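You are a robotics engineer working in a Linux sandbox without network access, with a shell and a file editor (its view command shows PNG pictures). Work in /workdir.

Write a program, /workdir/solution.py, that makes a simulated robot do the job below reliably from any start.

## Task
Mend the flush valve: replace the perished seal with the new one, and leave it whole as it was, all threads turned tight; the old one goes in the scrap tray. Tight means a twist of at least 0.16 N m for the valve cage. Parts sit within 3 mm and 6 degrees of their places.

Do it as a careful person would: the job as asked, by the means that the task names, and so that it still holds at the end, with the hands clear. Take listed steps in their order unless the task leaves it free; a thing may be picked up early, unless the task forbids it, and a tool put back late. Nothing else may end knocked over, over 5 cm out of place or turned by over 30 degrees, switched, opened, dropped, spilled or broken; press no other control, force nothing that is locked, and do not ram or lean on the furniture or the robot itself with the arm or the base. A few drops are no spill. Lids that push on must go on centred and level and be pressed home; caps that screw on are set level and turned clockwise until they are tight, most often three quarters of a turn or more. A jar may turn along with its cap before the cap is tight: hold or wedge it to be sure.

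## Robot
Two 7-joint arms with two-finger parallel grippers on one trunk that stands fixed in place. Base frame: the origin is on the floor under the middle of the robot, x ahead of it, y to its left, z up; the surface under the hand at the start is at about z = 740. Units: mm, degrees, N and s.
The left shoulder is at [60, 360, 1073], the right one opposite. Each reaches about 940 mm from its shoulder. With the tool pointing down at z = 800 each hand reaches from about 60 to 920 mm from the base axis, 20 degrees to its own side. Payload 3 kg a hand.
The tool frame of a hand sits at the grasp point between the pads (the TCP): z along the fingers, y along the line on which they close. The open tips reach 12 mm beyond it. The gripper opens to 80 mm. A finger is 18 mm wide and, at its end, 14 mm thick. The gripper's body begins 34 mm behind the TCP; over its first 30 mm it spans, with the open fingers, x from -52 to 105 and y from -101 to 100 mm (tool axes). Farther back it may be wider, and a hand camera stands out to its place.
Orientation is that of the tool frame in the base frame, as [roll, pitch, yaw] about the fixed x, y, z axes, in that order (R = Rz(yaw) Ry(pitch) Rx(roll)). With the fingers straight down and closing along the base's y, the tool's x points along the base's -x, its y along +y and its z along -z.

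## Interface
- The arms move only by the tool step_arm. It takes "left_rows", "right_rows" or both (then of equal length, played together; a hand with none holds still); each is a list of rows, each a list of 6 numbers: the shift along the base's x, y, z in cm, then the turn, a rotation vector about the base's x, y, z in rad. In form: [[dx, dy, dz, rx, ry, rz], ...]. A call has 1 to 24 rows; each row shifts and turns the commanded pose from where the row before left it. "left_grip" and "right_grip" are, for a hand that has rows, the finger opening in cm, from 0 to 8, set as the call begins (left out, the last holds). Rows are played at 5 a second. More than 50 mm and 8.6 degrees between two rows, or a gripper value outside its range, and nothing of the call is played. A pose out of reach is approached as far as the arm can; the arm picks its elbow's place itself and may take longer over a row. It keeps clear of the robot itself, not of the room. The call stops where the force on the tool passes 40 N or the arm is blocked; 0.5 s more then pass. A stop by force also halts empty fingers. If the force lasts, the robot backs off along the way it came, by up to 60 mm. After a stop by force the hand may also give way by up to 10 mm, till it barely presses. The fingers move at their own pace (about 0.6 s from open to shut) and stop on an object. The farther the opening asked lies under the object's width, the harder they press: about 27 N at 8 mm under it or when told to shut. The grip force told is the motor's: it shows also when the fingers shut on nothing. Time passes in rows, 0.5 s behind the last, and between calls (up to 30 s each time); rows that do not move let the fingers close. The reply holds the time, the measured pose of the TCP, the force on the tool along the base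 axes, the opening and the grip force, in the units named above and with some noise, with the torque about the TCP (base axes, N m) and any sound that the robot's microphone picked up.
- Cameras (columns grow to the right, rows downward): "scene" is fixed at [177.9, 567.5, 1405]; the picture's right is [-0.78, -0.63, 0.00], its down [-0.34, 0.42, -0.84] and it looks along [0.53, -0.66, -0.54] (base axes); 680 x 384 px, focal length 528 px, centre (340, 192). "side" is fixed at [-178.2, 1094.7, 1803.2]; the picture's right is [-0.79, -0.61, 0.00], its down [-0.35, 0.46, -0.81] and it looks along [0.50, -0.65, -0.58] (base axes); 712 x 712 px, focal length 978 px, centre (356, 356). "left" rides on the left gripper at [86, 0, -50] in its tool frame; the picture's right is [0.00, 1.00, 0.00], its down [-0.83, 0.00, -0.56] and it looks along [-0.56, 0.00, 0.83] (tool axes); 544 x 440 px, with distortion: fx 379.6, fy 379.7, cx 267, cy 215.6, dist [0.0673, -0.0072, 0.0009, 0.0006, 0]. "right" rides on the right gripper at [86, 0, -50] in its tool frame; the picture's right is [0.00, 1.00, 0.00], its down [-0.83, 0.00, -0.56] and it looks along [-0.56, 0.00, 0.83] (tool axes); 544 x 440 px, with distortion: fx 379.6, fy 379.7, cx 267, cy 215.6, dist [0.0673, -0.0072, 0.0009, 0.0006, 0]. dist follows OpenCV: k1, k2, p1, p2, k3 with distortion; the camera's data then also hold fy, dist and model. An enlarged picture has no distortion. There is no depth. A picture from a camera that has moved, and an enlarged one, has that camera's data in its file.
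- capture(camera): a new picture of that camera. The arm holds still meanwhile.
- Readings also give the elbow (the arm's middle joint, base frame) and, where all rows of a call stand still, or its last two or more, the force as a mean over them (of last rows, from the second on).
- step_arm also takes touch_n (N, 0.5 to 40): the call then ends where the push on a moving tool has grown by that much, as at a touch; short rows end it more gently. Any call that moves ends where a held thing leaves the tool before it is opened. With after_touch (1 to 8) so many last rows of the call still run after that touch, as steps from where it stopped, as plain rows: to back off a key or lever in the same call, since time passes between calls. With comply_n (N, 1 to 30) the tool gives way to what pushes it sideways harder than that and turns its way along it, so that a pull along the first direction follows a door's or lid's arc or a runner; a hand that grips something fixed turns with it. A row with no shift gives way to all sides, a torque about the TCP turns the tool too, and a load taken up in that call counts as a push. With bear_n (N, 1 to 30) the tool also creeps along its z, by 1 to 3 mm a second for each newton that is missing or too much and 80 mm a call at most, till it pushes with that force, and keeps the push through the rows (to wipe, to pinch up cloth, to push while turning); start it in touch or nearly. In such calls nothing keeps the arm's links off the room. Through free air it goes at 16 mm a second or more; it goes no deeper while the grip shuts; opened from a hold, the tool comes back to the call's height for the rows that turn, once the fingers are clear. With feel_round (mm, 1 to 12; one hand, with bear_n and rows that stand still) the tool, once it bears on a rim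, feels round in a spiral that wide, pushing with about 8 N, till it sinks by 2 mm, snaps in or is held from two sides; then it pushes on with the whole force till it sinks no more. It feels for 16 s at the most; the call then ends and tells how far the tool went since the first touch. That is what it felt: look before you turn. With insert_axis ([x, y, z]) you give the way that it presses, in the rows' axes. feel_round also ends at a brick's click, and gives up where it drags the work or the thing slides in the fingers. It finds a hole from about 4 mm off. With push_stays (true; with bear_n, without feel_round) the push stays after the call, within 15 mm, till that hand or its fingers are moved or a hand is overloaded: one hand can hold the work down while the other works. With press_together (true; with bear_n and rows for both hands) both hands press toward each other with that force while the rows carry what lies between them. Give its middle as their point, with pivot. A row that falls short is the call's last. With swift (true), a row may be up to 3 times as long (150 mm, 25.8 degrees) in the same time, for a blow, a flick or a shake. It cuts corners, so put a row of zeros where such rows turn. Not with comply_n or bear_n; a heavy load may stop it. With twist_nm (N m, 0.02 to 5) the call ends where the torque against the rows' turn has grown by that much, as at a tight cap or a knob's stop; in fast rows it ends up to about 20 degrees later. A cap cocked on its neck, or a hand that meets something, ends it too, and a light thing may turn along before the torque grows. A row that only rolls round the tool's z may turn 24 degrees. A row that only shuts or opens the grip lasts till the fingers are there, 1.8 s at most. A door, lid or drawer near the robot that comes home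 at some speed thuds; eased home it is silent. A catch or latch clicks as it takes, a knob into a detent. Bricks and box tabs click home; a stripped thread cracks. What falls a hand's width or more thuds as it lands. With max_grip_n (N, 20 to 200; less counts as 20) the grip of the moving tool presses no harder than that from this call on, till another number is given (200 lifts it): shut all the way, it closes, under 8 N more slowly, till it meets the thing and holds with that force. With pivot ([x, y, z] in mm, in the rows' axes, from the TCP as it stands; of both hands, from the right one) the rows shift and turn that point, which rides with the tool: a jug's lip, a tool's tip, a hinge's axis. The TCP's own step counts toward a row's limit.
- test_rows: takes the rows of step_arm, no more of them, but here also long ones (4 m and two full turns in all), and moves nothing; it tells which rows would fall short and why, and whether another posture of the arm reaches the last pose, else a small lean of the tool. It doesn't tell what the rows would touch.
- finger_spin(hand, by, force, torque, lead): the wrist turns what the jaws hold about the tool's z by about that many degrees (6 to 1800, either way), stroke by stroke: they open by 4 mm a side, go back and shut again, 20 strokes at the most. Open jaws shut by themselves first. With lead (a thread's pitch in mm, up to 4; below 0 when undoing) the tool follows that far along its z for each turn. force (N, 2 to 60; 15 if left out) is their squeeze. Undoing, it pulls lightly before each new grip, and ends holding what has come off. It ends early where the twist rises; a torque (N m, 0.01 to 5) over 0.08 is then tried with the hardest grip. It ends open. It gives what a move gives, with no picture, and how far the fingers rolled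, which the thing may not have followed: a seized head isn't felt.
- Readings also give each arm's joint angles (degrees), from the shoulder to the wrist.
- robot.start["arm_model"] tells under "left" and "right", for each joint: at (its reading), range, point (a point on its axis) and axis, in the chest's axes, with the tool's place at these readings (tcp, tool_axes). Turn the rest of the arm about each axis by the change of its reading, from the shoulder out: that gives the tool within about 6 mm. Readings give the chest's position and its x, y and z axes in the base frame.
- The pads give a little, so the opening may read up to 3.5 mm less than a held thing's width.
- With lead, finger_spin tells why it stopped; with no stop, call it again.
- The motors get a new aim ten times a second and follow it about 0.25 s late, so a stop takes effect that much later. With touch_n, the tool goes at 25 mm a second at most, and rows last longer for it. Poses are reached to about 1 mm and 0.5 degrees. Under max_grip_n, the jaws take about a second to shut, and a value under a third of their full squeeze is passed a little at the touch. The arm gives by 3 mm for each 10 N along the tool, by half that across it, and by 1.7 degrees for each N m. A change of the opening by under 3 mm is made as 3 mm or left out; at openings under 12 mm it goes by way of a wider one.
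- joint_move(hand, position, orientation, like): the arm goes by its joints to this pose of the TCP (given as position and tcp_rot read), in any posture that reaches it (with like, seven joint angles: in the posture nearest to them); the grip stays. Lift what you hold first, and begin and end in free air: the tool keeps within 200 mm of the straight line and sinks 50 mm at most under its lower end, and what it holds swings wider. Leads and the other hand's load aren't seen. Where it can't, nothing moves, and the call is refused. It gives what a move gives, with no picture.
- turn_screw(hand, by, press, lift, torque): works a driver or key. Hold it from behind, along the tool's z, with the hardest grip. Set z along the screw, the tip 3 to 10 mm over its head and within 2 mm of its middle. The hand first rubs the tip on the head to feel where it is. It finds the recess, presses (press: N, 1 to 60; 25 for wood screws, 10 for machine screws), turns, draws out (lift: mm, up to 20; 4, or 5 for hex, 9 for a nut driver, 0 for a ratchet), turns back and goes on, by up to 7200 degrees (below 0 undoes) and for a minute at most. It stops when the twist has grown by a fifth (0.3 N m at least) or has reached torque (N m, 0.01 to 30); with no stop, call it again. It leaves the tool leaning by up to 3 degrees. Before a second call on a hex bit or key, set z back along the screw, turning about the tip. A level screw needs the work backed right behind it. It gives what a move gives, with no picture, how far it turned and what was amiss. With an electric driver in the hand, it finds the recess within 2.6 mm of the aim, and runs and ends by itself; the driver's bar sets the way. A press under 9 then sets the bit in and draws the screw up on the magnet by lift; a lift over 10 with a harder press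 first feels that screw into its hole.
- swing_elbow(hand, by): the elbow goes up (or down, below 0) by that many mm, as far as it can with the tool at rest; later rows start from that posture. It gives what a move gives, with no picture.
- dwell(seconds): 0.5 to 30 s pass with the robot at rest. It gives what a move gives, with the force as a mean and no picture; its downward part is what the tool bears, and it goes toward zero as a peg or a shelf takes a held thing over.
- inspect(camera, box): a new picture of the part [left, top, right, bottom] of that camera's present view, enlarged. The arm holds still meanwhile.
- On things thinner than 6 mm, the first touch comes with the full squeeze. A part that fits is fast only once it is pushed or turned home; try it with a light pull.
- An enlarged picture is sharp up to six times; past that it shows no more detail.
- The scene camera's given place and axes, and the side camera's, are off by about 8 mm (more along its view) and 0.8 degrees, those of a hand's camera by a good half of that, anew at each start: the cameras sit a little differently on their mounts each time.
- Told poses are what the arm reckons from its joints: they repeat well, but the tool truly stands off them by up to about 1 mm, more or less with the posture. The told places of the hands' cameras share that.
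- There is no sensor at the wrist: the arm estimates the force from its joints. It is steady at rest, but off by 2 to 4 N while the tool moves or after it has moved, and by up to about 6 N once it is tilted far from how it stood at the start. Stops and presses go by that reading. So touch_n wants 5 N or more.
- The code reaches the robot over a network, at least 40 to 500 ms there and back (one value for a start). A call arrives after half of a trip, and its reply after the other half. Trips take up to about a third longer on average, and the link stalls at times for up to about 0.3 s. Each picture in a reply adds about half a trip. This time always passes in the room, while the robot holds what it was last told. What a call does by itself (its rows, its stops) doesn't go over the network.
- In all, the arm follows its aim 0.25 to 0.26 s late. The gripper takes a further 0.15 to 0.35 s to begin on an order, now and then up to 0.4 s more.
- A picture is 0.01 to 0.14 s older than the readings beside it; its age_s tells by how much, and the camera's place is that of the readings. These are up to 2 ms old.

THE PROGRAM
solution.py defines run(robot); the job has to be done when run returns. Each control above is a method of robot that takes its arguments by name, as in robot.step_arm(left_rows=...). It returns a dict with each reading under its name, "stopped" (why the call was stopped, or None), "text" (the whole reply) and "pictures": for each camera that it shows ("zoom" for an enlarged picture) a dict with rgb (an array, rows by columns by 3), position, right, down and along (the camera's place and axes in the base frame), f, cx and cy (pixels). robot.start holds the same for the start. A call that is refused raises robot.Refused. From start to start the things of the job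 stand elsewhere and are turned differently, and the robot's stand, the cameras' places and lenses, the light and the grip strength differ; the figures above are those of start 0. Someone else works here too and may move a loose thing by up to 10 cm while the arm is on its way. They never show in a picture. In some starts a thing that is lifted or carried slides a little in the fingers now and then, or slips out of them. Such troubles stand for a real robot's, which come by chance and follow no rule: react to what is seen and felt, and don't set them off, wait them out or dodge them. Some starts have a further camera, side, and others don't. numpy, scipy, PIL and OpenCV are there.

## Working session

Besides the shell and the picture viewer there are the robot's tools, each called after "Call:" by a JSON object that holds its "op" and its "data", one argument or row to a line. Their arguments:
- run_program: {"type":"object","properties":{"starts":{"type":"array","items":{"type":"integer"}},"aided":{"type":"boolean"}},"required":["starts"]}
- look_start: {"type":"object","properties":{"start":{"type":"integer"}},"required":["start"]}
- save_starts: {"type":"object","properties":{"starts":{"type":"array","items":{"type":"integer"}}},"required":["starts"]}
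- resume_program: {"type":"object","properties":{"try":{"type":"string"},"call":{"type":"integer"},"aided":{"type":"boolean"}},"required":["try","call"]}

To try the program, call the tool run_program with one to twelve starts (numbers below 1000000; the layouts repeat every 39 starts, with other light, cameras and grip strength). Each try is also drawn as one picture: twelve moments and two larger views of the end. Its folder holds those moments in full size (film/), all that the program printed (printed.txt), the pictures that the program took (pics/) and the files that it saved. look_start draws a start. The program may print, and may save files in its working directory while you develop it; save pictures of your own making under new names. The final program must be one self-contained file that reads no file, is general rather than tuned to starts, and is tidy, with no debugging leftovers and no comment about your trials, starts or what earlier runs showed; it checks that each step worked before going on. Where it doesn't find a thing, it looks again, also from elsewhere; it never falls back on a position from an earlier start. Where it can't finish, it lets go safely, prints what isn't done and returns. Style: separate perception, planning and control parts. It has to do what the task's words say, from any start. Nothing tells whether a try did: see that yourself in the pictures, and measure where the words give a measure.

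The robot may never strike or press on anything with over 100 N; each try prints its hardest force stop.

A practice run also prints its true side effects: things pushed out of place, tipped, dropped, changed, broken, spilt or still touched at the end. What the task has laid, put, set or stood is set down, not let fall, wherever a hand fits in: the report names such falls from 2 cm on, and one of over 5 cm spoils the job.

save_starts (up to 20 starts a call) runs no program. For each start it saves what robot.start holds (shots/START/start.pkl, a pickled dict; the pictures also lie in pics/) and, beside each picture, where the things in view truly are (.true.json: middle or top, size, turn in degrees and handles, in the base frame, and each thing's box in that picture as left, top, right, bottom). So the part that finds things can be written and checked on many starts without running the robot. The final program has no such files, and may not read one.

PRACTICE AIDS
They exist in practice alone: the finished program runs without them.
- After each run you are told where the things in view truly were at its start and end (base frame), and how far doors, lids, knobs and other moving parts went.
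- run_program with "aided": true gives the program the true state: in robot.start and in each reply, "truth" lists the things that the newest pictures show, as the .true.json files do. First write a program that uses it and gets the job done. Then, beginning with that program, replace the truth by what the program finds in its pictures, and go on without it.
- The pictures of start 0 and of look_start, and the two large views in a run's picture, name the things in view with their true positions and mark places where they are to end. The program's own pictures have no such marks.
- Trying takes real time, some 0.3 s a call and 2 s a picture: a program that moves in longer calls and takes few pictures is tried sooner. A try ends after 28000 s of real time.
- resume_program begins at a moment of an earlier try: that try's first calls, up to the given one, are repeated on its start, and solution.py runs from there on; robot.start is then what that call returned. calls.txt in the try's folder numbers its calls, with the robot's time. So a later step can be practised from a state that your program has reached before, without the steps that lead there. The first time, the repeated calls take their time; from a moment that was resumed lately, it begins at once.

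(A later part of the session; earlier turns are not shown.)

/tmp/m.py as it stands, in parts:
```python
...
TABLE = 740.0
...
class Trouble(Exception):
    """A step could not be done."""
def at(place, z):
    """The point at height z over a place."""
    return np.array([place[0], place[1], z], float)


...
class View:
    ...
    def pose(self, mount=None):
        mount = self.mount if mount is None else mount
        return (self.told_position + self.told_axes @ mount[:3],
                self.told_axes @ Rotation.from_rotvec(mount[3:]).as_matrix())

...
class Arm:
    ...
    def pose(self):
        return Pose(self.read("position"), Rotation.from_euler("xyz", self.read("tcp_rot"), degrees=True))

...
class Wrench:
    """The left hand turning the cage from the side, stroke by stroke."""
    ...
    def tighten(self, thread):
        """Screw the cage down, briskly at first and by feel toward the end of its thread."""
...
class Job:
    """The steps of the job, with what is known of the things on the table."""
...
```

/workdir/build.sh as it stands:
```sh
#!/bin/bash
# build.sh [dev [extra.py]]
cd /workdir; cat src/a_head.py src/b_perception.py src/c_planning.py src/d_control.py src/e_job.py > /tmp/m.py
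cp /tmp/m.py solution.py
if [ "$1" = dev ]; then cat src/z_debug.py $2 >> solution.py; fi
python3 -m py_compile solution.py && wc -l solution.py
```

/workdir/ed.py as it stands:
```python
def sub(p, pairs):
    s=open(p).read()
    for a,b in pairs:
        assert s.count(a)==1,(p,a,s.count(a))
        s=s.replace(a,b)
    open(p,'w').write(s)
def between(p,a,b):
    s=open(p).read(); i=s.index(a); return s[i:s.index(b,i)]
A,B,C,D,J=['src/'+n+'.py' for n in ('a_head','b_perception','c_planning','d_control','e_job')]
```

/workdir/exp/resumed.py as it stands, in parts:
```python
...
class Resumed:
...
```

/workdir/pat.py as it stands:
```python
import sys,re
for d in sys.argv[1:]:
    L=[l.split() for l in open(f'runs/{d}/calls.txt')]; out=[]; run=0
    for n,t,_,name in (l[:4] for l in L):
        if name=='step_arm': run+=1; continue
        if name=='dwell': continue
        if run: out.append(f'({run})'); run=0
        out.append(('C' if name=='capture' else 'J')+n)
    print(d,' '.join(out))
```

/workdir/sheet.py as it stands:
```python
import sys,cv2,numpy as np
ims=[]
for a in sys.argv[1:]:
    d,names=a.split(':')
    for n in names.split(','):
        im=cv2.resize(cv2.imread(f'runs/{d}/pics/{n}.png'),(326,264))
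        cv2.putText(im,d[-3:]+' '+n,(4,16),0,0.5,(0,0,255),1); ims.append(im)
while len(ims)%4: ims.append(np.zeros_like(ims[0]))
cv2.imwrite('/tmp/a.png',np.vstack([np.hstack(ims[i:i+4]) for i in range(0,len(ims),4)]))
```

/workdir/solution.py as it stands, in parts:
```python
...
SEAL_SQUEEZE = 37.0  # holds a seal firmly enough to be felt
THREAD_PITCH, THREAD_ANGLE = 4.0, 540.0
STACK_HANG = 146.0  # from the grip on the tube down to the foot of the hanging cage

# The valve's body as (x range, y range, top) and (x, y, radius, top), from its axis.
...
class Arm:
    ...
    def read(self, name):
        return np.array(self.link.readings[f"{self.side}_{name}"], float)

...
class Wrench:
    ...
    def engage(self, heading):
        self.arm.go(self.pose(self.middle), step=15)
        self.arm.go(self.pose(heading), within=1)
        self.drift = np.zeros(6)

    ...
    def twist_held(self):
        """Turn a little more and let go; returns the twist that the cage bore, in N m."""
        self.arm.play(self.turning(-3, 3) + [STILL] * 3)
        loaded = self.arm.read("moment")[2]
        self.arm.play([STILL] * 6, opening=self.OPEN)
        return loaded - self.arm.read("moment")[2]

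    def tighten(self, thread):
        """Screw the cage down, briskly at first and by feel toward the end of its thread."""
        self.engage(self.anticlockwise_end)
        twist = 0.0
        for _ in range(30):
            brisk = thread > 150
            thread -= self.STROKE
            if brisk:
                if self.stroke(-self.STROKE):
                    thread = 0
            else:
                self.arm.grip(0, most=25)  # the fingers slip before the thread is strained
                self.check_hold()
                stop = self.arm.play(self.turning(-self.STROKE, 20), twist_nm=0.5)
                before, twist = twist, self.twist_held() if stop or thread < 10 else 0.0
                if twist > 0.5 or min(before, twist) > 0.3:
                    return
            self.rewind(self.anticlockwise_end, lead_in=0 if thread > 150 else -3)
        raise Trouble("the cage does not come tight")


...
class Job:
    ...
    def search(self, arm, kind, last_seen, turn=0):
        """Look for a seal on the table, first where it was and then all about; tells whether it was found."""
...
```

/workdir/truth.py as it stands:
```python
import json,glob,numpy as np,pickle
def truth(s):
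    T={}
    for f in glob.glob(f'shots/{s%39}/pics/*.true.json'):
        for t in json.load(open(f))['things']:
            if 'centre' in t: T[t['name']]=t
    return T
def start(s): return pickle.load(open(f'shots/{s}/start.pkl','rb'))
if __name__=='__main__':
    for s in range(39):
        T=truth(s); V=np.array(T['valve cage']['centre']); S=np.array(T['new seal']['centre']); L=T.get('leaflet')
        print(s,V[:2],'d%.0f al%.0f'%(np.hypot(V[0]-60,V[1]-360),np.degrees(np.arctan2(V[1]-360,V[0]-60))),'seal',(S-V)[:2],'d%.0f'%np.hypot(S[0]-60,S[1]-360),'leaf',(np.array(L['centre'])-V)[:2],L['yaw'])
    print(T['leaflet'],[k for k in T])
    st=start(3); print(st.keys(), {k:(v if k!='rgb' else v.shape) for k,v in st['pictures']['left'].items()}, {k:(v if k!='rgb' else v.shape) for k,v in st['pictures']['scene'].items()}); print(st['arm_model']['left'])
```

View /workdir/runs/061_start755/film.png

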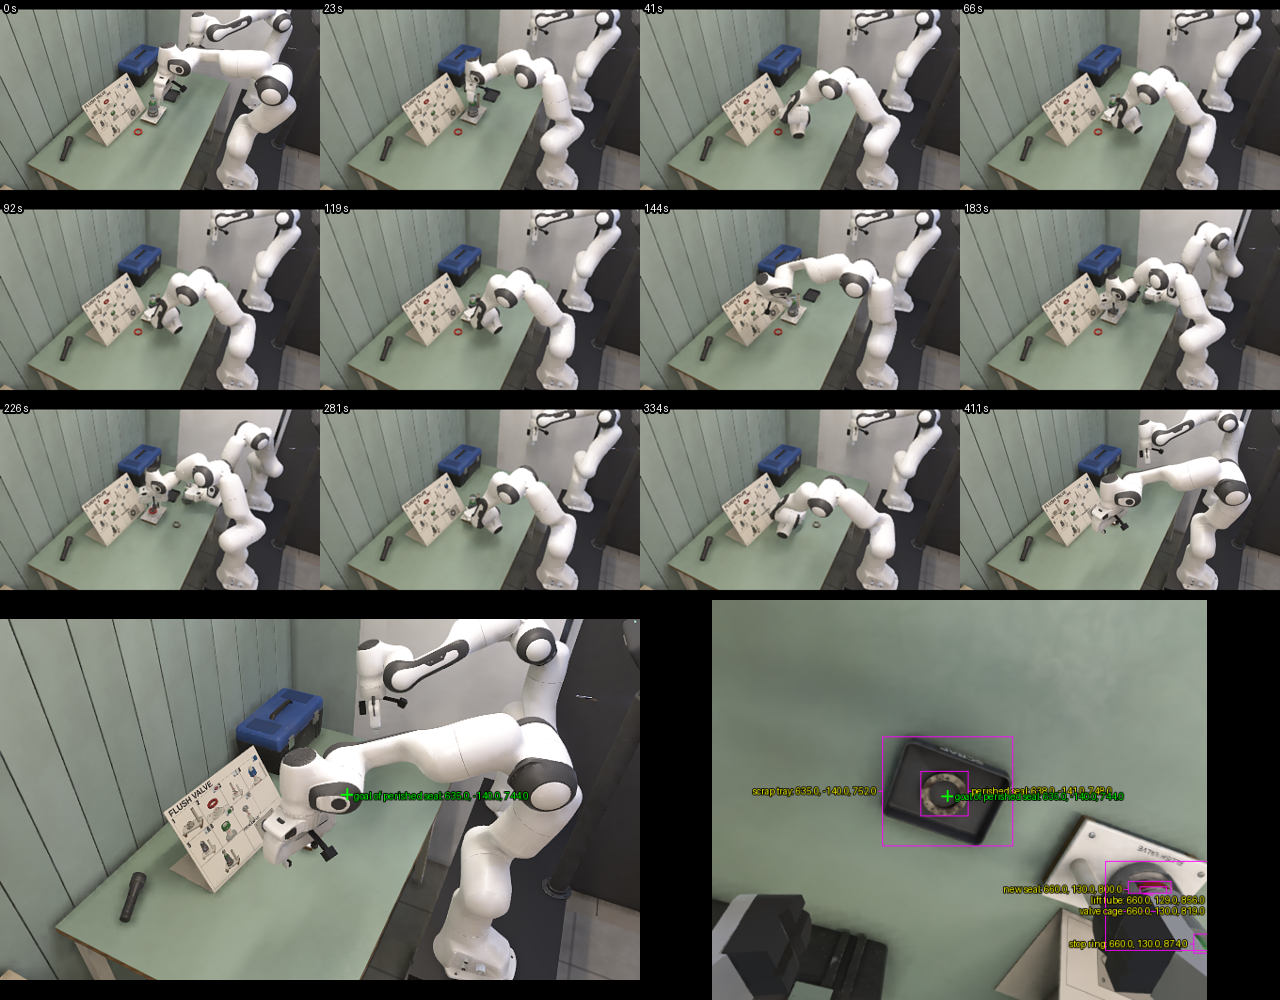

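```bash
cd /workdir && cp solution.py final_061.py.bak; rm -rf src_061; cp -r src src_061; cat turnsum.py | cut -c1-250; cat > yaws.py <<'E'
import re,glob,sys
for f in sorted(glob.glob('runs/039*/log.txt')+glob.glob('runs/051*/log.txt')):
    L=open(f).read().split('\n'); y=None; out=[]
    for l in L:
        m=re.search(r'valcage\[[^\]]*\]y(-?\d+)',l)
        if m: y=int(m.group(1))
        m=re.match(r'== (lift_stack|remove_old_seal|return_stack|tighten_cage|scrap_old_seal)',l)
        if m: out.append(f"{m.group(1)[:4]}={y}")
        if 'comes_up' in l: out.append('T' if 'True' in l else 'f')
        if 'twist_held' in l: out.append(l.split()[-1])
    print(f[5:17],' '.join(out))
E
python3 yaws.py; python3 pat.py 061_start755 061_start771 061_start742 061_start751 061_start752 061_start756 061_start743 | cut -c1-420
```

```text
import re,glob,sys,numpy as np
for f in sorted(sum((glob.glob(f'/workdir/runs/{r}*/log.txt') for r in sys.argv[1:]),[])):
    L=open(f).read().split('\n'); i=next((k for k,l in enumerate(L) if l.startswith('== unscrew')),None)
    if i is None: continue
    tot=0;prev=None;yaw=-90;true=0;n=0
    for l in L[i+1:]:
        if l.startswith('=='): break
        m=re.search(r' n(\d+)( g[\d.]+)? p=.* h=(-?[\d.]+)',l)
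        if not m: continue
        h=float(m.group(3))
        if m.group(1)=='11' and m.group(2)==' g0.0': tot+=(h-prev+180)%360-180; n+=1
        prev=h
        c=re.search(r'valcage\[[^\]]*\]y(-?\d+)',l)
        if c: y=int(c.group(1)); true+=(y-yaw+180)%360-180; yaw=y
    print(f.split('/')[-2],n,round(tot,1),true,round(true-tot,1),end=' | ')
039_start312 f f f f T lift=92 remo=77 retu=77 tigh=92 0.39 0.91 scra=-88
039_start313 f f f f T lift=91 remo=77 retu=77 tigh=89 0.61 scra=-91
039_start314 f f f f f T lift=97 remo=82 retu=82 tigh=96 0.51 scra=-85
039_start315 f f f f f T lift=94 remo=80 retu=80 tigh=88 1.25 scra=-92
039_start316 f f f f f T lift=97 remo=81 retu=81 tigh=96 0.82 scra=-84
039_start317 f f f f T lift=92 remo=77 retu=77 tigh=91 0.67 scra=-89
039_start319 f f f f T lift=93 remo=79 retu=78 tigh=94 0.57 scra=-87
039_start321 f f f f T lift=91 remo=77 retu=77 tigh=92 0.95 scra=-89
039_start324 f f f f T lift=90 remo=75 retu=75 tigh=90 0.90 scra=-90
039_start325 f f f f f T lift=94 remo=79 retu=79 tigh=89 0.48 0.33 scra=-91
039_start333 f f f f f f T lift=87 remo=71 retu=71 tigh=87 1.02 scra=-93
039_start335 f f f f T lift=91 remo=76 retu=76 tigh=92 0.42 0.71 scra=-89
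051_start608 f f f f f T lift=94 remo=79 retu=79 tigh=94 0.65 scra=-86
061_start755 (2) C4 (1) C7 (2) C11 (1) C14 (1) C17 (3) C22 J23 (1) C26 (40) J67 (1) C70 (1) C73 J74 (1) C77 (18) C99 (1) C102 (2) C106 (1) C109 (1) C112 (3) C117 (5) C124 (1) C127 (4) C133 (6) C141 (1) J143 (1) J145 (36) C183 (1) J185 (1) C188 (1) C191 (10) C205 (2) C209
061_start771 (2) C4 (1) C7 (2) C11 (1) C14 (1) C17 (3) C22 J23 (1) C26 (45) J72 (1) C75 (1) C78 J79 (1) C82 (17) C103 (1) C106 (2) C110 (1) C113 (1) C116 (3) C121 (5) C128 (1) C131 (4) C137 (5) C144 (1) J146 (1) J148 (35) C185 (1) J187 (1) C190 (1) C193 (10) C207 (2) C211
061_start742 (2) C4 (1) C7 (2) C11 (1) C14 (1) C17 (3) C22 J23 (1) C26 (41) J68 (1) C71 (1) C74 J75 (1) C78 (15) C96 (1) C99 (1) C102 (11) C117 (1) C120 (2) C124 (1) C127 (1) C130 (3) C135 (6) C143 (1) C146 (4) C152 (4) C158 (1) J160 (1) J162 (46) C210 (1) J212 (1) C215 (1) C218 (10) C232 (2) C236
061_start751 (2) C4 (1) C7 (2) C11 (1) C14 (1) C17 (3) C22 J23 (1) C26 (44) J71 (1) C74 (1) C77 J78 (1) C81 (19) C104 (1) C107 (2) C111 (1) C114 (1) C117 (3) C122 (5) C129 (1) C132 (4) C138 (4) C144 (1) J146 (1) J148 (69) C219 (1) J221 (1) C224 (1) C227 (10) C241 (2) C245
061_start752 (2) C4 (1) C7 (2) C11 (1) C14 (1) C17 (3) C22 J23 (1) C26 (44) J71 (1) C74 (1) C77 J78 (1) C81 (19) C104 (1) C107 (2) C111 (1) C114 (1) C117 (4) C124 (2) C128 (1) C131 (1) C134 (3) C139 (5) C146 (1) C149 (4) C155 (4) C161 (1) J163 (1) J165 (39) C206 (1) J208 (1) C211 (1) C214 (10) C228 (2) C232
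061_start756 (2) C4 (1) C7 (2) C11 (1) C14 (1) C17 (3) C22 J23 (1) C26 (45) J72 (1) C75 (1) C78 J79 (1) C82 (18) C103 (1) C106 (1) C109 (14) C127 (1) C130 (2) C134 (1) C137 (1) C140 (3) C145 (5) C152 (1) C155 (4) C161 (4) C167 (1) J169 (1) J171 (41) C214 (1) J216 (1) C219 (1) C222 (10) C236 (2) C240
061_start743 (2) C4 (1) C7 (2) C11 (1) C14 (1) C17 (3) C22 J23 (1) C26 (46) J73 (1) C76 (1) C79 J80 (1) C83 (16) C103 (1) C106 (2) C110 (1) C113 (1) C116 (3) C121 (5) C128 (1) C131 (4) C137 (4) C143 (1) J145 (1) J147 (34) C183 (1) J185 (1) C188 (1) C191 (10) C205 (2) C209
```

```bash
cd /workdir && for s in 742:86,97 756:92,104; do sed -n ${s#*:}p runs/061_start${s%:*}/calls.txt | awk '{printf "%s:%.1f%s ", $1, $2-p, substr($4,1,1); p=$2}'; echo; done; sed -n 148,221p runs/061_start751/calls.txt | awk '{printf "%s:%.1f%s ", $1, $2-p, substr($4,1,1); p=$2}'; echo; cat > /tmp/tl.py <<'E'
import glob,re
out=[]
for d in sorted(glob.glob('runs/04[0189]_*')+glob.glob('runs/053_*')+glob.glob('runs/061_*')):
    L=[l.split()[3] for l in open(d+'/calls.txt')]; runs=re.findall(r'j(s{25,})',''.join(x[0] for x in L))
    out.append(f"{d[-3:]}:{'/'.join(str(len(r)) for r in runs)}")
print(' '.join(out))
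E
python3 /tmp/tl.py; python3 sheet.py 061_start742:$(ls runs/061_start742/pics | grep png | sed -n 15,18p | sed 's/.png//' | paste -sd,) 061_start756:$(ls runs/061_start756/pics | grep png | sed -n 15,18p | sed 's/.png//' | paste -sd,)
```

```text
86:190.6s 87:2.5s 88:2.0s 89:2.6s 90:1.0s 91:1.3d 92:2.1s 93:1.2s 94:2.0s 95:1.4d 96:0.2c 97:2.9s 
92:199.7s 93:2.7s 94:3.2s 95:2.4s 96:1.3s 97:1.2s 98:1.3d 99:1.8s 100:1.2s 101:2.3s 102:1.3d 103:0.3c 104:2.5s 
148:271.2j 149:2.1s 150:2.1s 151:1.5s 152:3.2s 153:3.1s 154:3.2s 155:3.1s 156:3.3s 157:3.1s 158:3.2s 159:3.1s 160:3.3s 161:3.3s 162:3.2s 163:3.2s 164:3.3s 165:3.0s 166:3.3s 167:3.0s 168:3.4s 169:4.5s 170:2.3s 171:4.7s 172:3.6s 173:2.4s 174:4.7s 175:3.6s 176:1.7s 177:3.5s 178:1.8s 179:2.3s 180:2.6s 181:1.9s 182:1.7s 183:2.3s 184:2.3s 185:2.3s 186:1.6s 187:1.6s 188:1.9s 189:2.2s 190:2.3s 191:2.2s 192:1.7s 193:2.4s 194:2.3s 195:2.3s 196:1.7s 197:1.6s 198:1.9s 199:2.1s 200:2.2s 201:2.3s 202:1.8s 203:1.9s 204:2.2s 205:2.3s 206:1.7s 207:1.6s 208:2.4s 209:2.2s 210:2.3s 211:1.5s 212:1.8s 213:1.9s 214:2.3s 215:1.0s 216:1.3s 217:1.5s 218:1.1d 219:0.2c 220:1.9s 221:3.7j 
401:35 404:34 407:39 410:34 413:34 416:39 419:36 422:34 425:34 428:34 436:40 441:35 468:34 470:34 473:39 477:39 481:35 486:42 489:34 492:34 498:34 499:39 501:39 502:34 473:40 508:34 510:34 511:35 513:34 515:34 517:34 522:41 523:35 526:49 529:39 532:35 592:34 594:34 597:39 598:39 603:35 606:40 608:28 609:34 614:34 615:35 618:34 619:34 702:44 707:36 709:35 711:39 714:35 715:34 723:36 725:35 726:39 731:34 735:39 736:36 742:46 743:34 744:35 745:34 747:39 749:46 751:69 752:39 753:36 755:36 756:41 771:35
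```

View /tmp/a.png

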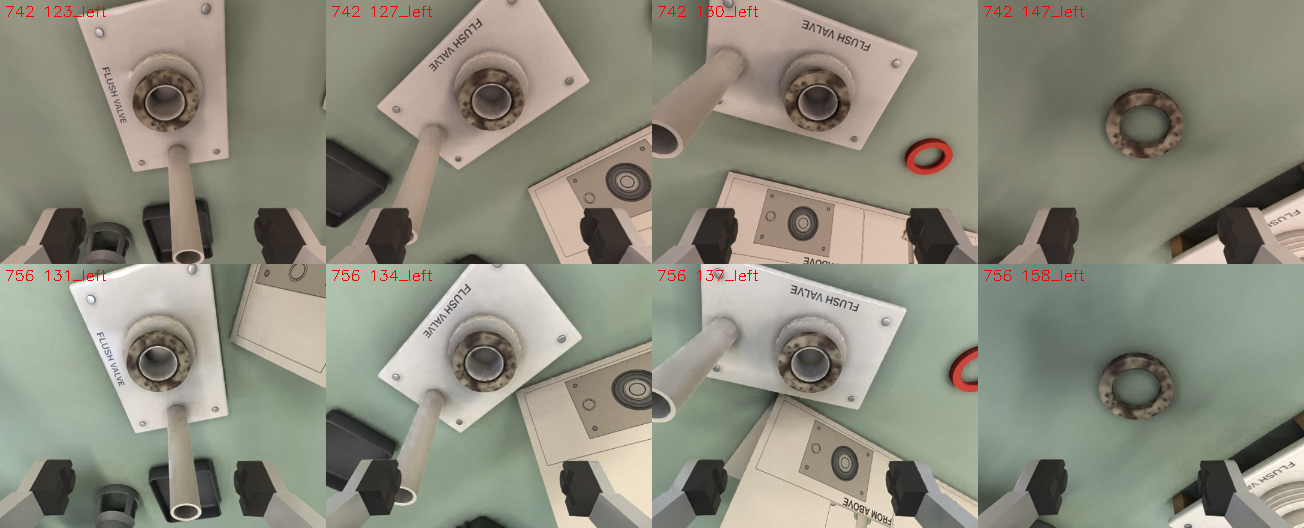

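```bash
cd /workdir && cp exp/resumed.py exp/tight.py && cat >> exp/tight.py <<'E'


def dev_run(robot):
    job = Job(Resumed(robot)); arm = job.left
    w = Wrench(arm, at(arm.pose.position, TABLE)); w.engage = lambda h: None
    play = arm.play
    def logged(rows, opening=None, **g):
        s = play(rows, opening, **g); t = arm.link.readings.get('truth') or []; t = t.get('things') if isinstance(t, dict) else t
        y = arm.closing_line
        print(len(rows), opening, f"h{np.degrees(np.arctan2(-y[0], y[1])):.1f}", arm.read('position'), arm.read('force'), arm.read('moment'), arm.width, arm.read('grasp_force'), (s or '')[:22], [x.get('yaw') for x in t if x['name'] == 'valve cage'])
        return s
    arm.play = logged
    held = w.twist_held; n = [0]
    def twist():
        v = held(); print('TWIST', round(v, 2)); n[0] += 1
        if n[0] == 4: raise Trouble('enough')
        return v
    w.twist_held = twist
    try: w.tighten(0)
    except Trouble as e: print(e)
E
./build.sh dev exp/tight.py
```

```text
1691 solution.py
```

Call:
{"op": "resume_program", "data": {
  "try": "061_start751",
  "call": 180,
  "aided": true
}}

```text
start 751: the program ran to its end; ended at 407 s after 22 calls; force stops 0; side effects: none; picture: runs/062_start751/film.png
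truly, at the start (base frame, mm): new seal middle [603.0, 190.0, 744.0], turned 23.0 degrees; lift tube middle [710.0, 80.0, 856.0], turned -90.0 degrees; stop ring middle [710.0, 80.0, 874.0], turned -90.0 degrees; flush button middle [710.0, 80.0, 916.0], turned -90.0 degrees; valve cage middle [710.0, 80.0, 819.0], turned -90.0 degrees; perished seal middle [710.0, 80.0, 800.0], turned -90.0 degrees; scrap tray top [685.0, -190.0, 744.0], turned -90.0 degrees
truly, at the end (base frame, mm): new seal middle [710.0, 80.0, 800.0], turned 21.0 degrees; lift tube middle [710.0, 80.0, 856.0], turned -90.0 degrees; stop ring middle [710.0, 80.0, 874.0], turned -85.0 degrees; flush button middle [710.0, 80.0, 916.0], turned -90.0 degrees; valve cage middle [710.0, 80.0, 819.0], turned -85.0 degrees; perished seal middle [531.0, 80.0, 744.0], turned -88.0 degrees; scrap tray top [685.0, -190.0, 744.0], turned -90.0 degrees; leaflet middle [959.0, 168.0, 873.0], turned -85.0 degrees; scrap tray middle [685.0, -190.0, 752.0], turned -90.0 degrees
1 0 h148.9 [709.1  79.6 847.2] [ 0.2  1.1 -3.4] [-0.78 -0.53 -0.07] 54.7 23.7  [-84.0]
20 None h143.1 [709.5  79.5 847.2] [-0.3  2.2 -3.4] [-0.85 -0.52  0.05] 54.2 18.8 stopped in row 4 (left [-85.0]
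6 None h140.9 [709.   79.9 847.2] [-3.5  2.7 -2.4] [-0.93 -0.45  0.39] 53.8 20.5  [-85.0]
6 72.0 h140.4 [709.8  79.2 847.3] [-0.6  1.2 -3.1] [-0.89 -0.51  0.12] 71.8 0.0  [-85.0]
TWIST 0.27
8 72.0 h148.7 [709.4  79.4 847.1] [-0.4  0.  -3.8] [-0.71 -0.57  0.21] 71.8 0.0  [-85.0]
1 0 h148.6 [709.6  79.6 847.2] [-0.3  0.2 -3.4] [-0.71 -0.54  0.21] 54.7 23.4  [-85.0]
20 None h143.4 [709.7  79.6 847.1] [ 0.2  0.  -3.7] [-0.81 -0.5   0.21] 54.2 18.5 stopped in row 3 (left [-85.0]
6 None h141.3 [710.3  79.2 847.1] [ 0.4 -2.3 -3.5] [-0.84 -0.41  0.51] 53.8 20.6  [-85.0]
6 72.0 h140.6 [709.7  79.8 846.8] [-0.3  0.1 -3.2] [-0.77 -0.39  0.23] 71.8 0.1  [-85.0]
TWIST 0.28
8 72.0 h148.7 [709.6  80.1 847.7] [ 0.3  1.  -2.8] [-0.79 -0.38  0.16] 71.8 0.1  [-85.0]
1 0 h148.6 [709.4  79.6 847.8] [ 0.5  0.9 -2.8] [-0.78 -0.37  0.12] 54.7 23.3  [-85.0]
20 None h143.1 [709.5  79.6 847.7] [ 0.8  1.6 -3.2] [-0.73 -0.49 -0.06] 54.2 21.3 stopped in row 4 (left [-85.0]
6 None h141.1 [709.1  79.9 847.7] [-2.1  0.6 -3. ] [-0.83 -0.46  0.4 ] 53.8 20.8  [-85.0]
6 72.0 h140.4 [709.7  79.1 847.7] [ 0.7  0.9 -3.7] [-0.87 -0.54  0.06] 71.8 0.1  [-85.0]
TWIST 0.34
8 72.0 h148.5 [709.2  79.4 847.7] [ 0.1  0.4 -2.9] [-0.67 -0.27  0.06] 71.8 0.0  [-85.0]
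1 0 h148.5 [709.3  79.6 847.7] [ 0.5  0.4 -3.1] [-0.71 -0.3   0.07] 54.7 22.5  [-85.0]
20 None h143.4 [709.5  79.6 847.7] [ 0.1  2.1 -3.2] [-0.72 -0.4   0.12] 54.2 20.8 stopped in row 4 (left [-85.0]
6 None h141.5 [710.1  79.2 847.7] [ 1.6 -0.6 -3.9] [-0.78 -0.43  0.62] 53.8 20.3  [-85.0]
6 72.0 h140.5 [709.8  80.4 848. ] [-0.4  0.3 -3.8] [-0.79 -0.4   0.17] 71.8 0.1  [-85.0]
TWIST 0.45
enough
```

```bash
cd /workdir && ./build.sh
```

```text
1603 solution.py
```

```bash
cd /workdir && python3 - <<'E'
import re,glob
free=[];tight=[]
for f in sorted(glob.glob('runs/0[2-5]*/log.txt')):
    L=open(f).read().split('\n'); ys=[]; y=None; T=[]
    for l in L:
        m=re.search(r'valcage\[[^\]]*\]y(-?\d+)',l)
        if m: y=int(m.group(1))
        if '-> twist_held' in l: T.append((float(l.split()[-1]),y))
    if T and y is not None and 'scrap_old_seal' in open(f).read():
        for t,yy in T: (tight if abs(yy-T[-1][1])<3 else free).append(t)
print('free',sorted(free)); print('tight',sorted(tight))
E
```

```text
free [0.08, 0.12, 0.12, 0.2, 0.32]
tight [0.08, 0.22, 0.23, 0.24, 0.29, 0.3, 0.31, 0.32, 0.33, 0.36, 0.37, 0.39, 0.42, 0.42, 0.45, 0.46, 0.48, 0.48, 0.5, 0.51, 0.54, 0.55, 0.56, 0.56, 0.56, 0.57, 0.58, 0.61, 0.61, 0.62, 0.65, 0.65, 0.66, 0.67, 0.67, 0.68, 0.69, 0.7, 0.71, 0.72, 0.76, 0.78, 0.78, 0.81, 0.81, 0.82, 0.82, 0.83, 0.85, 0.85, 0.86, 0.86, 0.87, 0.89, 0.9, 0.91, 0.92, 0.95, 0.95, 0.95, 0.95, 0.96, 0.98, 1.0, 1.02, 1.02, 1.03, 1.09, 1.14, 1.19, 1.25, 1.25, 1.28, 1.41, 1.49]
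```

```bash
cd /workdir && python3 - <<'E'
from ed import *
sub(A,[("THREAD_PITCH, THREAD_ANGLE = 4.0, 540.0\n","THREAD_PITCH, THREAD_ANGLE = 4.0, 540.0\nTIGHT_TWIST = 0.16  # N m\n")])
sub(D,[('''        """Screw the cage down, briskly at first and by feel toward the end of its thread."""
        self.engage(self.anticlockwise_end)
        twist = 0.0
''','''        """Screw the cage down, briskly at first and by feel toward the end of its thread.

        The twist readings are noisy, so their surplus over a tight twist is summed till it leaves no doubt.
        """
        self.engage(self.anticlockwise_end)
        surplus = 0.0
'''),
('''                before, twist = twist, self.twist_held() if stop or thread < 10 else 0.0
                if twist > 0.5 or min(before, twist) > 0.3:
                    return
''','''                twist = self.twist_held() if stop or thread < 10 else 0.0
                surplus = max(surplus + twist - TIGHT_TWIST, 0.0)
                if surplus > 0.34:
                    return
''')])
E
./build.sh; export OMP_NUM_THREADS=1 OPENBLAS_NUM_THREADS=1; python3 mock.py 0 12 2>&1 | cut -c1-200; awk 'length>120' solution.py | wc -l; grep -n -i -E "debug|trial|start [0-9]|earlier run|open\(" solution.py; md5sum solution.py
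```

```text
1608 solution.py
0 OK 206c 355s [129, 87, 47]  
12 OK 206c 358s [129, 87, 47]  
0
62bcf437b72468de56748d4d67881107  solution.py
```

Call:
{"op": "run_program", "data": {
  "starts": [757,758,759,760,761,763,766,767,768,769,772,773]
}}

```text
start 757: the program ran to its end; ended at 879 s after 486 calls; force stops 0; side effects: fv seal old was dropped, not set down; picture: runs/063_start757/film.png
truly, at the start (base frame, mm): new seal middle [585.0, 258.0, 744.0], turned -88.0 degrees; lift tube middle [660.0, 30.0, 856.0], turned -90.0 degrees; stop ring middle [660.0, 30.0, 874.0], turned -90.0 degrees; flush button middle [660.0, 30.0, 916.0], turned -90.0 degrees; valve cage middle [660.0, 30.0, 819.0], turned -90.0 degrees; perished seal middle [660.0, 30.0, 800.0], turned -90.0 degrees; scrap tray top [635.0, -240.0, 744.0], turned -90.0 degrees; scrap tray middle [635.0, -240.0, 752.0], turned -90.0 degrees
truly, at the end (base frame, mm): new seal middle [660.0, 30.0, 800.0], turned -97.0 degrees; lift tube middle [660.0, 30.0, 856.0], turned -90.0 degrees; stop ring middle [660.0, 30.0, 874.0], turned -89.0 degrees; flush button middle [660.0, 30.0, 916.0], turned -89.0 degrees; valve cage middle [660.0, 30.0, 819.0], turned -84.0 degrees; perished seal middle [809.0, -72.0, 768.0], turned 68.0 degrees; scrap tray top [635.0, -240.0, 744.0], turned -90.0 degrees; scrap tray middle [635.0, -240.0, 752.0], turned -90.0 degrees; leaflet middle [987.0, 155.0, 873.0], turned -89.0 degrees
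truly, parts that move: tool box lid turns from 0 (shut) to 105 (open) degrees: -0 at the start, -0 to -0 on the way, -0 at the end
Stopped: neither hand finds a way to the old seal.
Not done: lay the old seal in the scrap tray.

start 758: the program ran to its end; ended at 441 s after 227 calls; force stops 0; side effects: none; picture: runs/063_start758/film.png
truly, at the start (base frame, mm): new seal middle [632.0, 304.0, 744.0], turned -66.0 degrees; lift tube middle [760.0, 30.0, 856.0], turned -90.0 degrees; stop ring middle [760.0, 30.0, 874.0], turned -90.0 degrees; flush button middle [760.0, 30.0, 916.0], turned -90.0 degrees; valve cage middle [760.0, 30.0, 819.0], turned -90.0 degrees; perished seal middle [760.0, 30.0, 800.0], turned -90.0 degrees; scrap tray top [735.0, -240.0, 744.0], turned -90.0 degrees; scrap tray middle [735.0, -240.0, 752.0], turned -90.0 degrees
truly, at the end (base frame, mm): new seal middle [760.0, 30.0, 800.0], turned -74.0 degrees; lift tube middle [759.0, 30.0, 856.0], turned -90.0 degrees; stop ring middle [760.0, 30.0, 874.0], turned -83.0 degrees; flush button middle [759.0, 30.0, 916.0], turned -90.0 degrees; valve cage middle [760.0, 30.0, 819.0], turned -84.0 degrees; perished seal middle [737.0, -243.0, 748.0], turned -115.0 degrees; scrap tray top [735.0, -240.0, 744.0], turned -90.0 degrees; scrap tray middle [735.0, -240.0, 752.0], turned -90.0 degrees
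truly, parts that move: tool box lid turns from 0 (shut) to 105 (open) degrees: -0 at the start, -0 to -0 on the way, -0 at the end
The valve is mended.

start 759: the program ran to its end; ended at 411 s after 227 calls; force stops 0; side effects: none; picture: runs/063_start759/film.png
truly, at the start (base frame, mm): new seal middle [487.0, 0.0, 744.0], turned -53.0 degrees; lift tube middle [660.0, 30.0, 856.0], turned -90.0 degrees; stop ring middle [660.0, 30.0, 874.0], turned -90.0 degrees; flush button middle [660.0, 30.0, 916.0], turned -90.0 degrees; valve cage middle [660.0, 30.0, 819.0], turned -90.0 degrees; perished seal middle [660.0, 30.0, 800.0], turned -90.0 degrees; scrap tray top [635.0, -240.0, 744.0], turned -90.0 degrees; leaflet middle [866.0, 43.0, 873.0], turned -74.0 degrees; scrap tray middle [635.0, -240.0, 752.0], turned -90.0 degrees
truly, at the end (base frame, mm): new seal middle [660.0, 30.0, 800.0], turned -60.0 degrees; lift tube middle [660.0, 30.0, 856.0], turned -90.0 degrees; stop ring middle [660.0, 29.0, 874.0], turned -91.0 degrees; flush button middle [659.0, 30.0, 916.0], turned -90.0 degrees; valve cage middle [660.0, 30.0, 819.0], turned -88.0 degrees; perished seal middle [636.0, -242.0, 748.0], turned -135.0 degrees; scrap tray top [635.0, -240.0, 744.0], turned -90.0 degrees; scrap tray middle [635.0, -240.0, 752.0], turned -90.0 degrees
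truly, parts that move: tool box lid turns from 0 (shut) to 105 (open) degrees: -0 at the start, -0 to -0 on the way, -0 at the end
The valve is mended.

start 760: the program ran to its end; ended at 434 s after 212 calls; force stops 0; side effects: none; picture: runs/063_start760/film.png
truly, at the start (base frame, mm): new seal middle [600.0, 292.0, 744.0], turned -99.0 degrees; lift tube middle [610.0, 80.0, 856.0], turned -90.0 degrees; stop ring middle [610.0, 80.0, 874.0], turned -90.0 degrees; flush button middle [610.0, 80.0, 916.0], turned -90.0 degrees; valve cage middle [610.0, 80.0, 819.0], turned -90.0 degrees; perished seal middle [610.0, 80.0, 800.0], turned -90.0 degrees; scrap tray top [585.0, -190.0, 744.0], turned -90.0 degrees; scrap tray middle [585.0, -190.0, 752.0], turned -90.0 degrees
truly, at the end (base frame, mm): new seal middle [610.0, 80.0, 800.0], turned -107.0 degrees; lift tube middle [610.0, 80.0, 856.0], turned -92.0 degrees; stop ring middle [610.0, 80.0, 874.0], turned -91.0 degrees; flush button middle [610.0, 80.0, 916.0], turned -87.0 degrees; valve cage middle [610.0, 80.0, 819.0], turned -86.0 degrees; perished seal middle [587.0, -193.0, 748.0], turned -136.0 degrees; scrap tray top [585.0, -190.0, 744.0], turned -90.0 degrees; scrap tray middle [585.0, -190.0, 752.0], turned -90.0 degrees
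truly, parts that move: tool box lid turns from 0 (shut) to 105 (open) degrees: -0 at the start, -0 to -0 on the way, -0 at the end
The valve is mended.

start 761: the program ran to its end; ended at 435 s after 215 calls; force stops 0; side effects: none; picture: runs/063_start761/film.png
truly, at the start (base frame, mm): new seal middle [762.0, 287.0, 744.0], turned 173.0 degrees; lift tube middle [760.0, 80.0, 856.0], turned -90.0 degrees; stop ring middle [760.0, 80.0, 874.0], turned -90.0 degrees; flush button middle [760.0, 80.0, 916.0], turned -90.0 degrees; valve cage middle [760.0, 80.0, 819.0], turned -90.0 degrees; perished seal middle [760.0, 80.0, 800.0], turned -90.0 degrees; scrap tray top [735.0, -190.0, 744.0], turned -90.0 degrees; scrap tray middle [735.0, -190.0, 752.0], turned -90.0 degrees
truly, at the end (base frame, mm): new seal middle [760.0, 80.0, 800.0], turned 166.0 degrees; lift tube middle [760.0, 80.0, 856.0], turned -92.0 degrees; stop ring middle [761.0, 80.0, 874.0], turned -89.0 degrees; flush button middle [760.0, 79.0, 916.0], turned -92.0 degrees; valve cage middle [760.0, 80.0, 819.0], turned -95.0 degrees; perished seal middle [737.0, -192.0, 748.0], turned -122.0 degrees; scrap tray top [735.0, -190.0, 744.0], turned -90.0 degrees; scrap tray middle [735.0, -190.0, 752.0], turned -90.0 degrees
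truly, parts that move: tool box lid turns from 0 (shut) to 105 (open) degrees: -0 at the start, -0 to -0 on the way, -0 at the end
The valve is mended.

start 763: the program ran to its end; ended at 433 s after 215 calls; force stops 0; side effects: none; picture: runs/063_start763/film.png
truly, at the start (base frame, mm): new seal middle [627.0, 336.0, 744.0], turned 69.0 degrees; lift tube middle [610.0, 80.0, 856.0], turned -90.0 degrees; stop ring middle [610.0, 80.0, 874.0], turned -90.0 degrees; flush button middle [610.0, 80.0, 916.0], turned -90.0 degrees; valve cage middle [610.0, 80.0, 819.0], turned -90.0 degrees; perished seal middle [610.0, 80.0, 800.0], turned -90.0 degrees; scrap tray top [585.0, -190.0, 744.0], turned -90.0 degrees; scrap tray middle [585.0, -190.0, 752.0], turned -90.0 degrees
truly, at the end (base frame, mm): new seal middle [610.0, 80.0, 800.0], turned 57.0 degrees; lift tube middle [610.0, 80.0, 856.0], turned -90.0 degrees; stop ring middle [610.0, 80.0, 874.0], turned -83.0 degrees; flush button middle [611.0, 80.0, 916.0], turned -90.0 degrees; valve cage middle [610.0, 80.0, 819.0], turned -85.0 degrees; perished seal middle [586.0, -191.0, 748.0], turned -135.0 degrees; scrap tray top [585.0, -190.0, 744.0], turned -90.0 degrees; scrap tray middle [585.0, -190.0, 752.0], turned -90.0 degrees
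truly, parts that move: tool box lid turns from 0 (shut) to 105 (open) degrees: -0 at the start, -0 to -0 on the way, -0 at the end
The valve is mended.

start 766: the program ran to its end; ended at 386 s after 212 calls; force stops 0; side effects: none; picture: runs/063_start766/film.png
truly, at the start (base frame, mm): new seal middle [694.0, 196.0, 744.0], turned -143.0 degrees; lift tube middle [660.0, -20.0, 856.0], turned -90.0 degrees; stop ring middle [660.0, -20.0, 874.0], turned -90.0 degrees; flush button middle [660.0, -20.0, 916.0], turned -90.0 degrees; valve cage middle [660.0, -20.0, 819.0], turned -90.0 degrees; perished seal middle [660.0, -20.0, 800.0], turned -90.0 degrees; scrap tray top [635.0, -290.0, 744.0], turned -90.0 degrees; scrap tray middle [635.0, -290.0, 752.0], turned -90.0 degrees
truly, at the end (base frame, mm): new seal middle [660.0, -20.0, 800.0], turned -155.0 degrees; lift tube middle [660.0, -20.0, 856.0], turned -89.0 degrees; stop ring middle [660.0, -20.0, 874.0], turned -85.0 degrees; flush button middle [659.0, -20.0, 916.0], turned -90.0 degrees; valve cage middle [660.0, -20.0, 819.0], turned -84.0 degrees; perished seal middle [639.0, -292.0, 748.0], turned -124.0 degrees; scrap tray top [635.0, -290.0, 744.0], turned -90.0 degrees; scrap tray middle [635.0, -290.0, 752.0], turned -90.0 degrees
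truly, parts that move: tool box lid turns from 0 (shut) to 105 (open) degrees: -0 at the start, -0 to -0 on the way, -0 at the end
The valve is mended.

start 767: the program ran to its end; ended at 419 s after 207 calls; force stops 0; side effects: none; picture: runs/063_start767/film.png
truly, at the start (base frame, mm): new seal middle [785.0, 259.0, 744.0], turned 163.0 degrees; lift tube middle [660.0, 80.0, 856.0], turned -90.0 degrees; stop ring middle [660.0, 80.0, 874.0], turned -90.0 degrees; flush button middle [660.0, 80.0, 916.0], turned -90.0 degrees; valve cage middle [660.0, 80.0, 819.0], turned -90.0 degrees; perished seal middle [660.0, 80.0, 800.0], turned -90.0 degrees; scrap tray top [635.0, -190.0, 744.0], turned -90.0 degrees; scrap tray middle [635.0, -190.0, 752.0], turned -90.0 degrees
truly, at the end (base frame, mm): new seal middle [661.0, 80.0, 800.0], turned 150.0 degrees; lift tube middle [660.0, 80.0, 856.0], turned -91.0 degrees; stop ring middle [660.0, 80.0, 874.0], turned -92.0 degrees; flush button middle [660.0, 80.0, 916.0], turned -90.0 degrees; valve cage middle [660.0, 80.0, 819.0], turned -94.0 degrees; perished seal middle [636.0, -190.0, 748.0], turned -135.0 degrees; scrap tray top [635.0, -190.0, 744.0], turned -90.0 degrees; scrap tray middle [635.0, -190.0, 752.0], turned -90.0 degrees
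truly, parts that move: tool box lid turns from 0 (shut) to 105 (open) degrees: -0 at the start, -0 to -0 on the way, -0 at the end
The valve is mended.

start 768: the program ran to its end; ended at 585 s after 329 calls; force stops 0; side effects: none; picture: runs/063_start768/film.png
truly, at the start (base frame, mm): new seal middle [510.0, 179.0, 744.0], turned -66.0 degrees; lift tube middle [710.0, 80.0, 856.0], turned -90.0 degrees; stop ring middle [710.0, 80.0, 874.0], turned -90.0 degrees; flush button middle [710.0, 80.0, 916.0], turned -90.0 degrees; valve cage middle [710.0, 80.0, 819.0], turned -90.0 degrees; perished seal middle [710.0, 80.0, 800.0], turned -90.0 degrees; scrap tray top [685.0, -190.0, 744.0], turned -90.0 degrees; scrap tray middle [685.0, -190.0, 752.0], turned -90.0 degrees
truly, at the end (base frame, mm): new seal middle [710.0, 80.0, 800.0], turned -68.0 degrees; lift tube middle [710.0, 80.0, 856.0], turned -90.0 degrees; stop ring middle [710.0, 80.0, 874.0], turned -90.0 degrees; flush button middle [711.0, 79.0, 916.0], turned -89.0 degrees; valve cage middle [710.0, 80.0, 819.0], turned -90.0 degrees; perished seal middle [691.0, -191.0, 748.0], turned -135.0 degrees; scrap tray top [685.0, -190.0, 744.0], turned -90.0 degrees; scrap tray middle [685.0, -190.0, 752.0], turned -90.0 degrees
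truly, parts that move: tool box lid turns from 0 (shut) to 105 (open) degrees: -0 at the start, -0 to -0 on the way, -0 at the end
Something has slipped from the right hand.
Something has slipped from the right hand.
The valve is mended.

start 769: the program ran to its end; ended at 483 s after 209 calls; force stops 0; side effects: none; picture: runs/063_start769/film.png
truly, at the start (base frame, mm): new seal middle [719.0, 245.0, 744.0], turned -48.0 degrees; lift tube middle [760.0, 80.0, 856.0], turned -90.0 degrees; stop ring middle [760.0, 80.0, 874.0], turned -90.0 degrees; flush button middle [760.0, 80.0, 916.0], turned -90.0 degrees; valve cage middle [760.0, 80.0, 819.0], turned -90.0 degrees; perished seal middle [760.0, 80.0, 800.0], turned -90.0 degrees; scrap tray top [735.0, -190.0, 744.0], turned -90.0 degrees; scrap tray middle [735.0, -190.0, 752.0], turned -90.0 degrees
truly, at the end (base frame, mm): new seal middle [760.0, 80.0, 800.0], turned -62.0 degrees; lift tube middle [760.0, 80.0, 856.0], turned -90.0 degrees; stop ring middle [760.0, 80.0, 874.0], turned -86.0 degrees; flush button middle [760.0, 80.0, 916.0], turned -90.0 degrees; valve cage middle [760.0, 80.0, 819.0], turned -85.0 degrees; perished seal middle [737.0, -192.0, 748.0], turned -123.0 degrees; scrap tray top [735.0, -190.0, 744.0], turned -90.0 degrees; scrap tray middle [735.0, -190.0, 752.0], turned -90.0 degrees
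truly, parts that move: tool box lid turns from 0 (shut) to 105 (open) degrees: -0 at the start, -0 to -0 on the way, -0 at the end
The valve is mended.

start 772: the program ran to its end; ended at 384 s after 207 calls; force stops 0; side effects: none; picture: runs/063_start772/film.png
truly, at the start (base frame, mm): new seal middle [666.0, 120.0, 744.0], turned 10.0 degrees; lift tube middle [610.0, -20.0, 856.0], turned -90.0 degrees; stop ring middle [610.0, -20.0, 874.0], turned -90.0 degrees; flush button middle [610.0, -20.0, 916.0], turned -90.0 degrees; valve cage middle [610.0, -20.0, 819.0], turned -90.0 degrees; perished seal middle [610.0, -20.0, 800.0], turned -90.0 degrees; scrap tray top [585.0, -290.0, 744.0], turned -90.0 degrees; scrap tray middle [585.0, -290.0, 752.0], turned -90.0 degrees
truly, at the end (base frame, mm): new seal middle [610.0, -20.0, 800.0], turned 22.0 degrees; lift tube middle [610.0, -20.0, 856.0], turned -90.0 degrees; stop ring middle [610.0, -20.0, 874.0], turned -94.0 degrees; flush button middle [610.0, -20.0, 916.0], turned -89.0 degrees; valve cage middle [610.0, -20.0, 819.0], turned -94.0 degrees; perished seal middle [588.0, -292.0, 748.0], turned -165.0 degrees; scrap tray top [585.0, -290.0, 744.0], turned -90.0 degrees; scrap tray middle [585.0, -290.0, 752.0], turned -90.0 degrees
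truly, parts that move: tool box lid turns from 0 (shut) to 105 (open) degrees: -0 at the start, -0 to -0 on the way, -0 at the end
The valve is mended.

start 773: the program ran to its end; ended at 398 s after 216 calls; force stops 0; side effects: none; picture: runs/063_start773/film.png
truly, at the start (base frame, mm): new seal middle [662.0, 195.0, 744.0], turned -67.0 degrees; lift tube middle [660.0, 30.0, 856.0], turned -90.0 degrees; stop ring middle [660.0, 30.0, 874.0], turned -90.0 degrees; flush button middle [660.0, 30.0, 916.0], turned -90.0 degrees; valve cage middle [660.0, 30.0, 819.0], turned -90.0 degrees; perished seal middle [660.0, 30.0, 800.0], turned -90.0 degrees; scrap tray top [635.0, -240.0, 744.0], turned -90.0 degrees; scrap tray middle [635.0, -240.0, 752.0], turned -90.0 degrees
truly, at the end (base frame, mm): new seal middle [660.0, 30.0, 800.0], turned -72.0 degrees; lift tube middle [660.0, 30.0, 856.0], turned -90.0 degrees; stop ring middle [660.0, 30.0, 874.0], turned -73.0 degrees; flush button middle [660.0, 30.0, 916.0], turned -90.0 degrees; valve cage middle [660.0, 30.0, 819.0], turned -78.0 degrees; perished seal middle [640.0, -241.0, 748.0], turned -128.0 degrees; scrap tray top [635.0, -240.0, 744.0], turned -90.0 degrees; scrap tray middle [635.0, -240.0, 752.0], turned -90.0 degrees
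truly, parts that move: tool box lid turns from 0 (shut) to 105 (open) degrees: -0 at the start, -0 to -0 on the way, -0 at the end
The valve is mended.
```

```bash
cd /workdir && cp solution.py final_063.py.bak; rm -rf src_063; cp -r src src_063; python3 pat.py 063_start757 063_start768 | sed 's/(2) C4 .* C26//' | cut -c1-900; cat > picof.py <<'E'
import sys,glob,cv2,numpy as np
ims=[]
for a in sys.argv[1:]:
    d,calls=a.split(':'); caps=[l.split()[0] for l in open(f'runs/{d}/calls.txt') if 'capture' in l]
    fs=[f for f in sorted(glob.glob(f'runs/{d}/pics/*.png')) if '/000_' not in f]
    for n in calls.split(','):
        f=fs[caps.index(n)]; im=cv2.resize(cv2.imread(f),(326,264),interpolation=cv2.INTER_AREA)
        cv2.putText(im,d[-3:]+' C'+n+' '+f.split('/')[-1][:5],(4,16),0,0.5,(0,0,255),1); ims.append(im)
while len(ims)%4: ims.append(np.zeros_like(ims[0]))
cv2.imwrite('/tmp/a.png',np.vstack([np.hstack(ims[i:i+4]) for i in range(0,len(ims),4)]))
E
```

```text
063_start757 9 (2) C273 (2) C277 (1) C280 (1) C283 (1) C286 (1) C289 (1) C292 (1) C295 (2) C299 (2) C303 (1) C306 (1) C309 (1) C312 (1) C315 (1) C318 (1) C321 (2) C325 (2) C329 (1) C332 (1) C335 (1) C338 (1) C341 (1) C344 (1) C347 (2) C351 (2) C355 (1) C358 (1) C361 (1) C364 (1) C367 (1) C370 (1) C373 (2) C377 (2) C381 (1) C384 (1) C387 (1) C390 (1) C393 (1) C396 (1) C399 (2) C403 (2) C407 (1) C410 (1) C413 (1) C416 (1) C419 (1) C422 (1) C425 (2) C429 (2) C433 (1) C436 (1) C439 (1) C442 (1) C445 (1) C448 (1) C451 (2) C455 (2) C459 (1) C462 (1) C465 (2) C469 (1) C472 (1) C475 (1) C478 (1) C481 (1) C484
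063_start768 7 (1) C270 (1) C273 (1) C276 (1) C279 (9) C290 (1) C293 (8) C305 (2) C309 (10) C323 (2) C327
```

```bash
cd /workdir && python3 pat.py 063_start757 063_start768 | sed 's/^\(063_start...\).* C26 /\1 /' | cut -c1-520
```

```text
063_start757 (48) J75 (1) C78 (1) C81 J82 (1) C85 (16) C104 (1) C107 (1) C110 (8) C121 (1) C124 (1) C127 (2) C131 (1) C134 (2) C138 (1) C141 (1) C144 (3) C149 (8) C159 (1) C162 (4) C168 (6) C176 (1) J178 (1) J180 (35) C217 (1) J219 (1) C222 (1) C225 (1) C228 (1) C231 (1) C234 (1) C237 (1) C240 (1) C243 (2) C247 (2) C251 (1) C254 (1) C257 (1) C260 (1) C263 (1) C266 (1) C269 (2) C273 (2) C277 (1) C280 (1) C283 (1) C286 (1) C289 (1) C292 (1) C295 (2) C299 (2) C303 (1) C306 (1) C309 (1) C312 (1) C315 (1) C318 (1) C321 
063_start768 (44) J71 (1) C74 (1) C77 J78 (1) C81 (19) C104 (1) C107 (2) C111 (1) C114 (1) C117 (3) C122 (6) C130 (1) C133 (4) C139 (4) C145 (1) J147 (1) J149 (34) C185 (1) J187 (1) C190 (1) C193 (6) C202 (1) C205 (11) C220 (2) C224 (1) C227 (1) C230 (1) C233 (2) C237 (8) C247 (2) C251 (1) C254 (1) C257 (1) C260 (2) C264 (1) C267 (1) C270 (1) C273 (1) C276 (1) C279 (9) C290 (1) C293 (8) C305 (2) C309 (10) C323 (2) C327
```

```bash
cd /workdir && sed -n 92,121p runs/063_start757/calls.txt | awk '{printf "%s:%.1f%s ", $1, $2-p, substr($4,1,1); p=$2}'; python3 picof.py 063_start757:104,107,110,121,124,127,131,134 063_start768:202,205,220,224,237,247,290,293
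```

```text
92:193.2s 93:2.1s 94:3.6s 95:2.3s 96:2.0s 97:3.3s 98:1.0s 99:1.2d 100:1.5s 101:1.1s 102:2.9s 103:1.4d 104:0.2c 105:2.7s 106:1.3d 107:0.3c 108:2.7s 109:1.3d 110:0.2c 111:5.2s 112:1.0s 113:2.4s 114:2.0s 115:3.2s 116:1.5s 117:1.3d 118:1.5s 119:2.5s 120:1.3d 121:0.3c 
```

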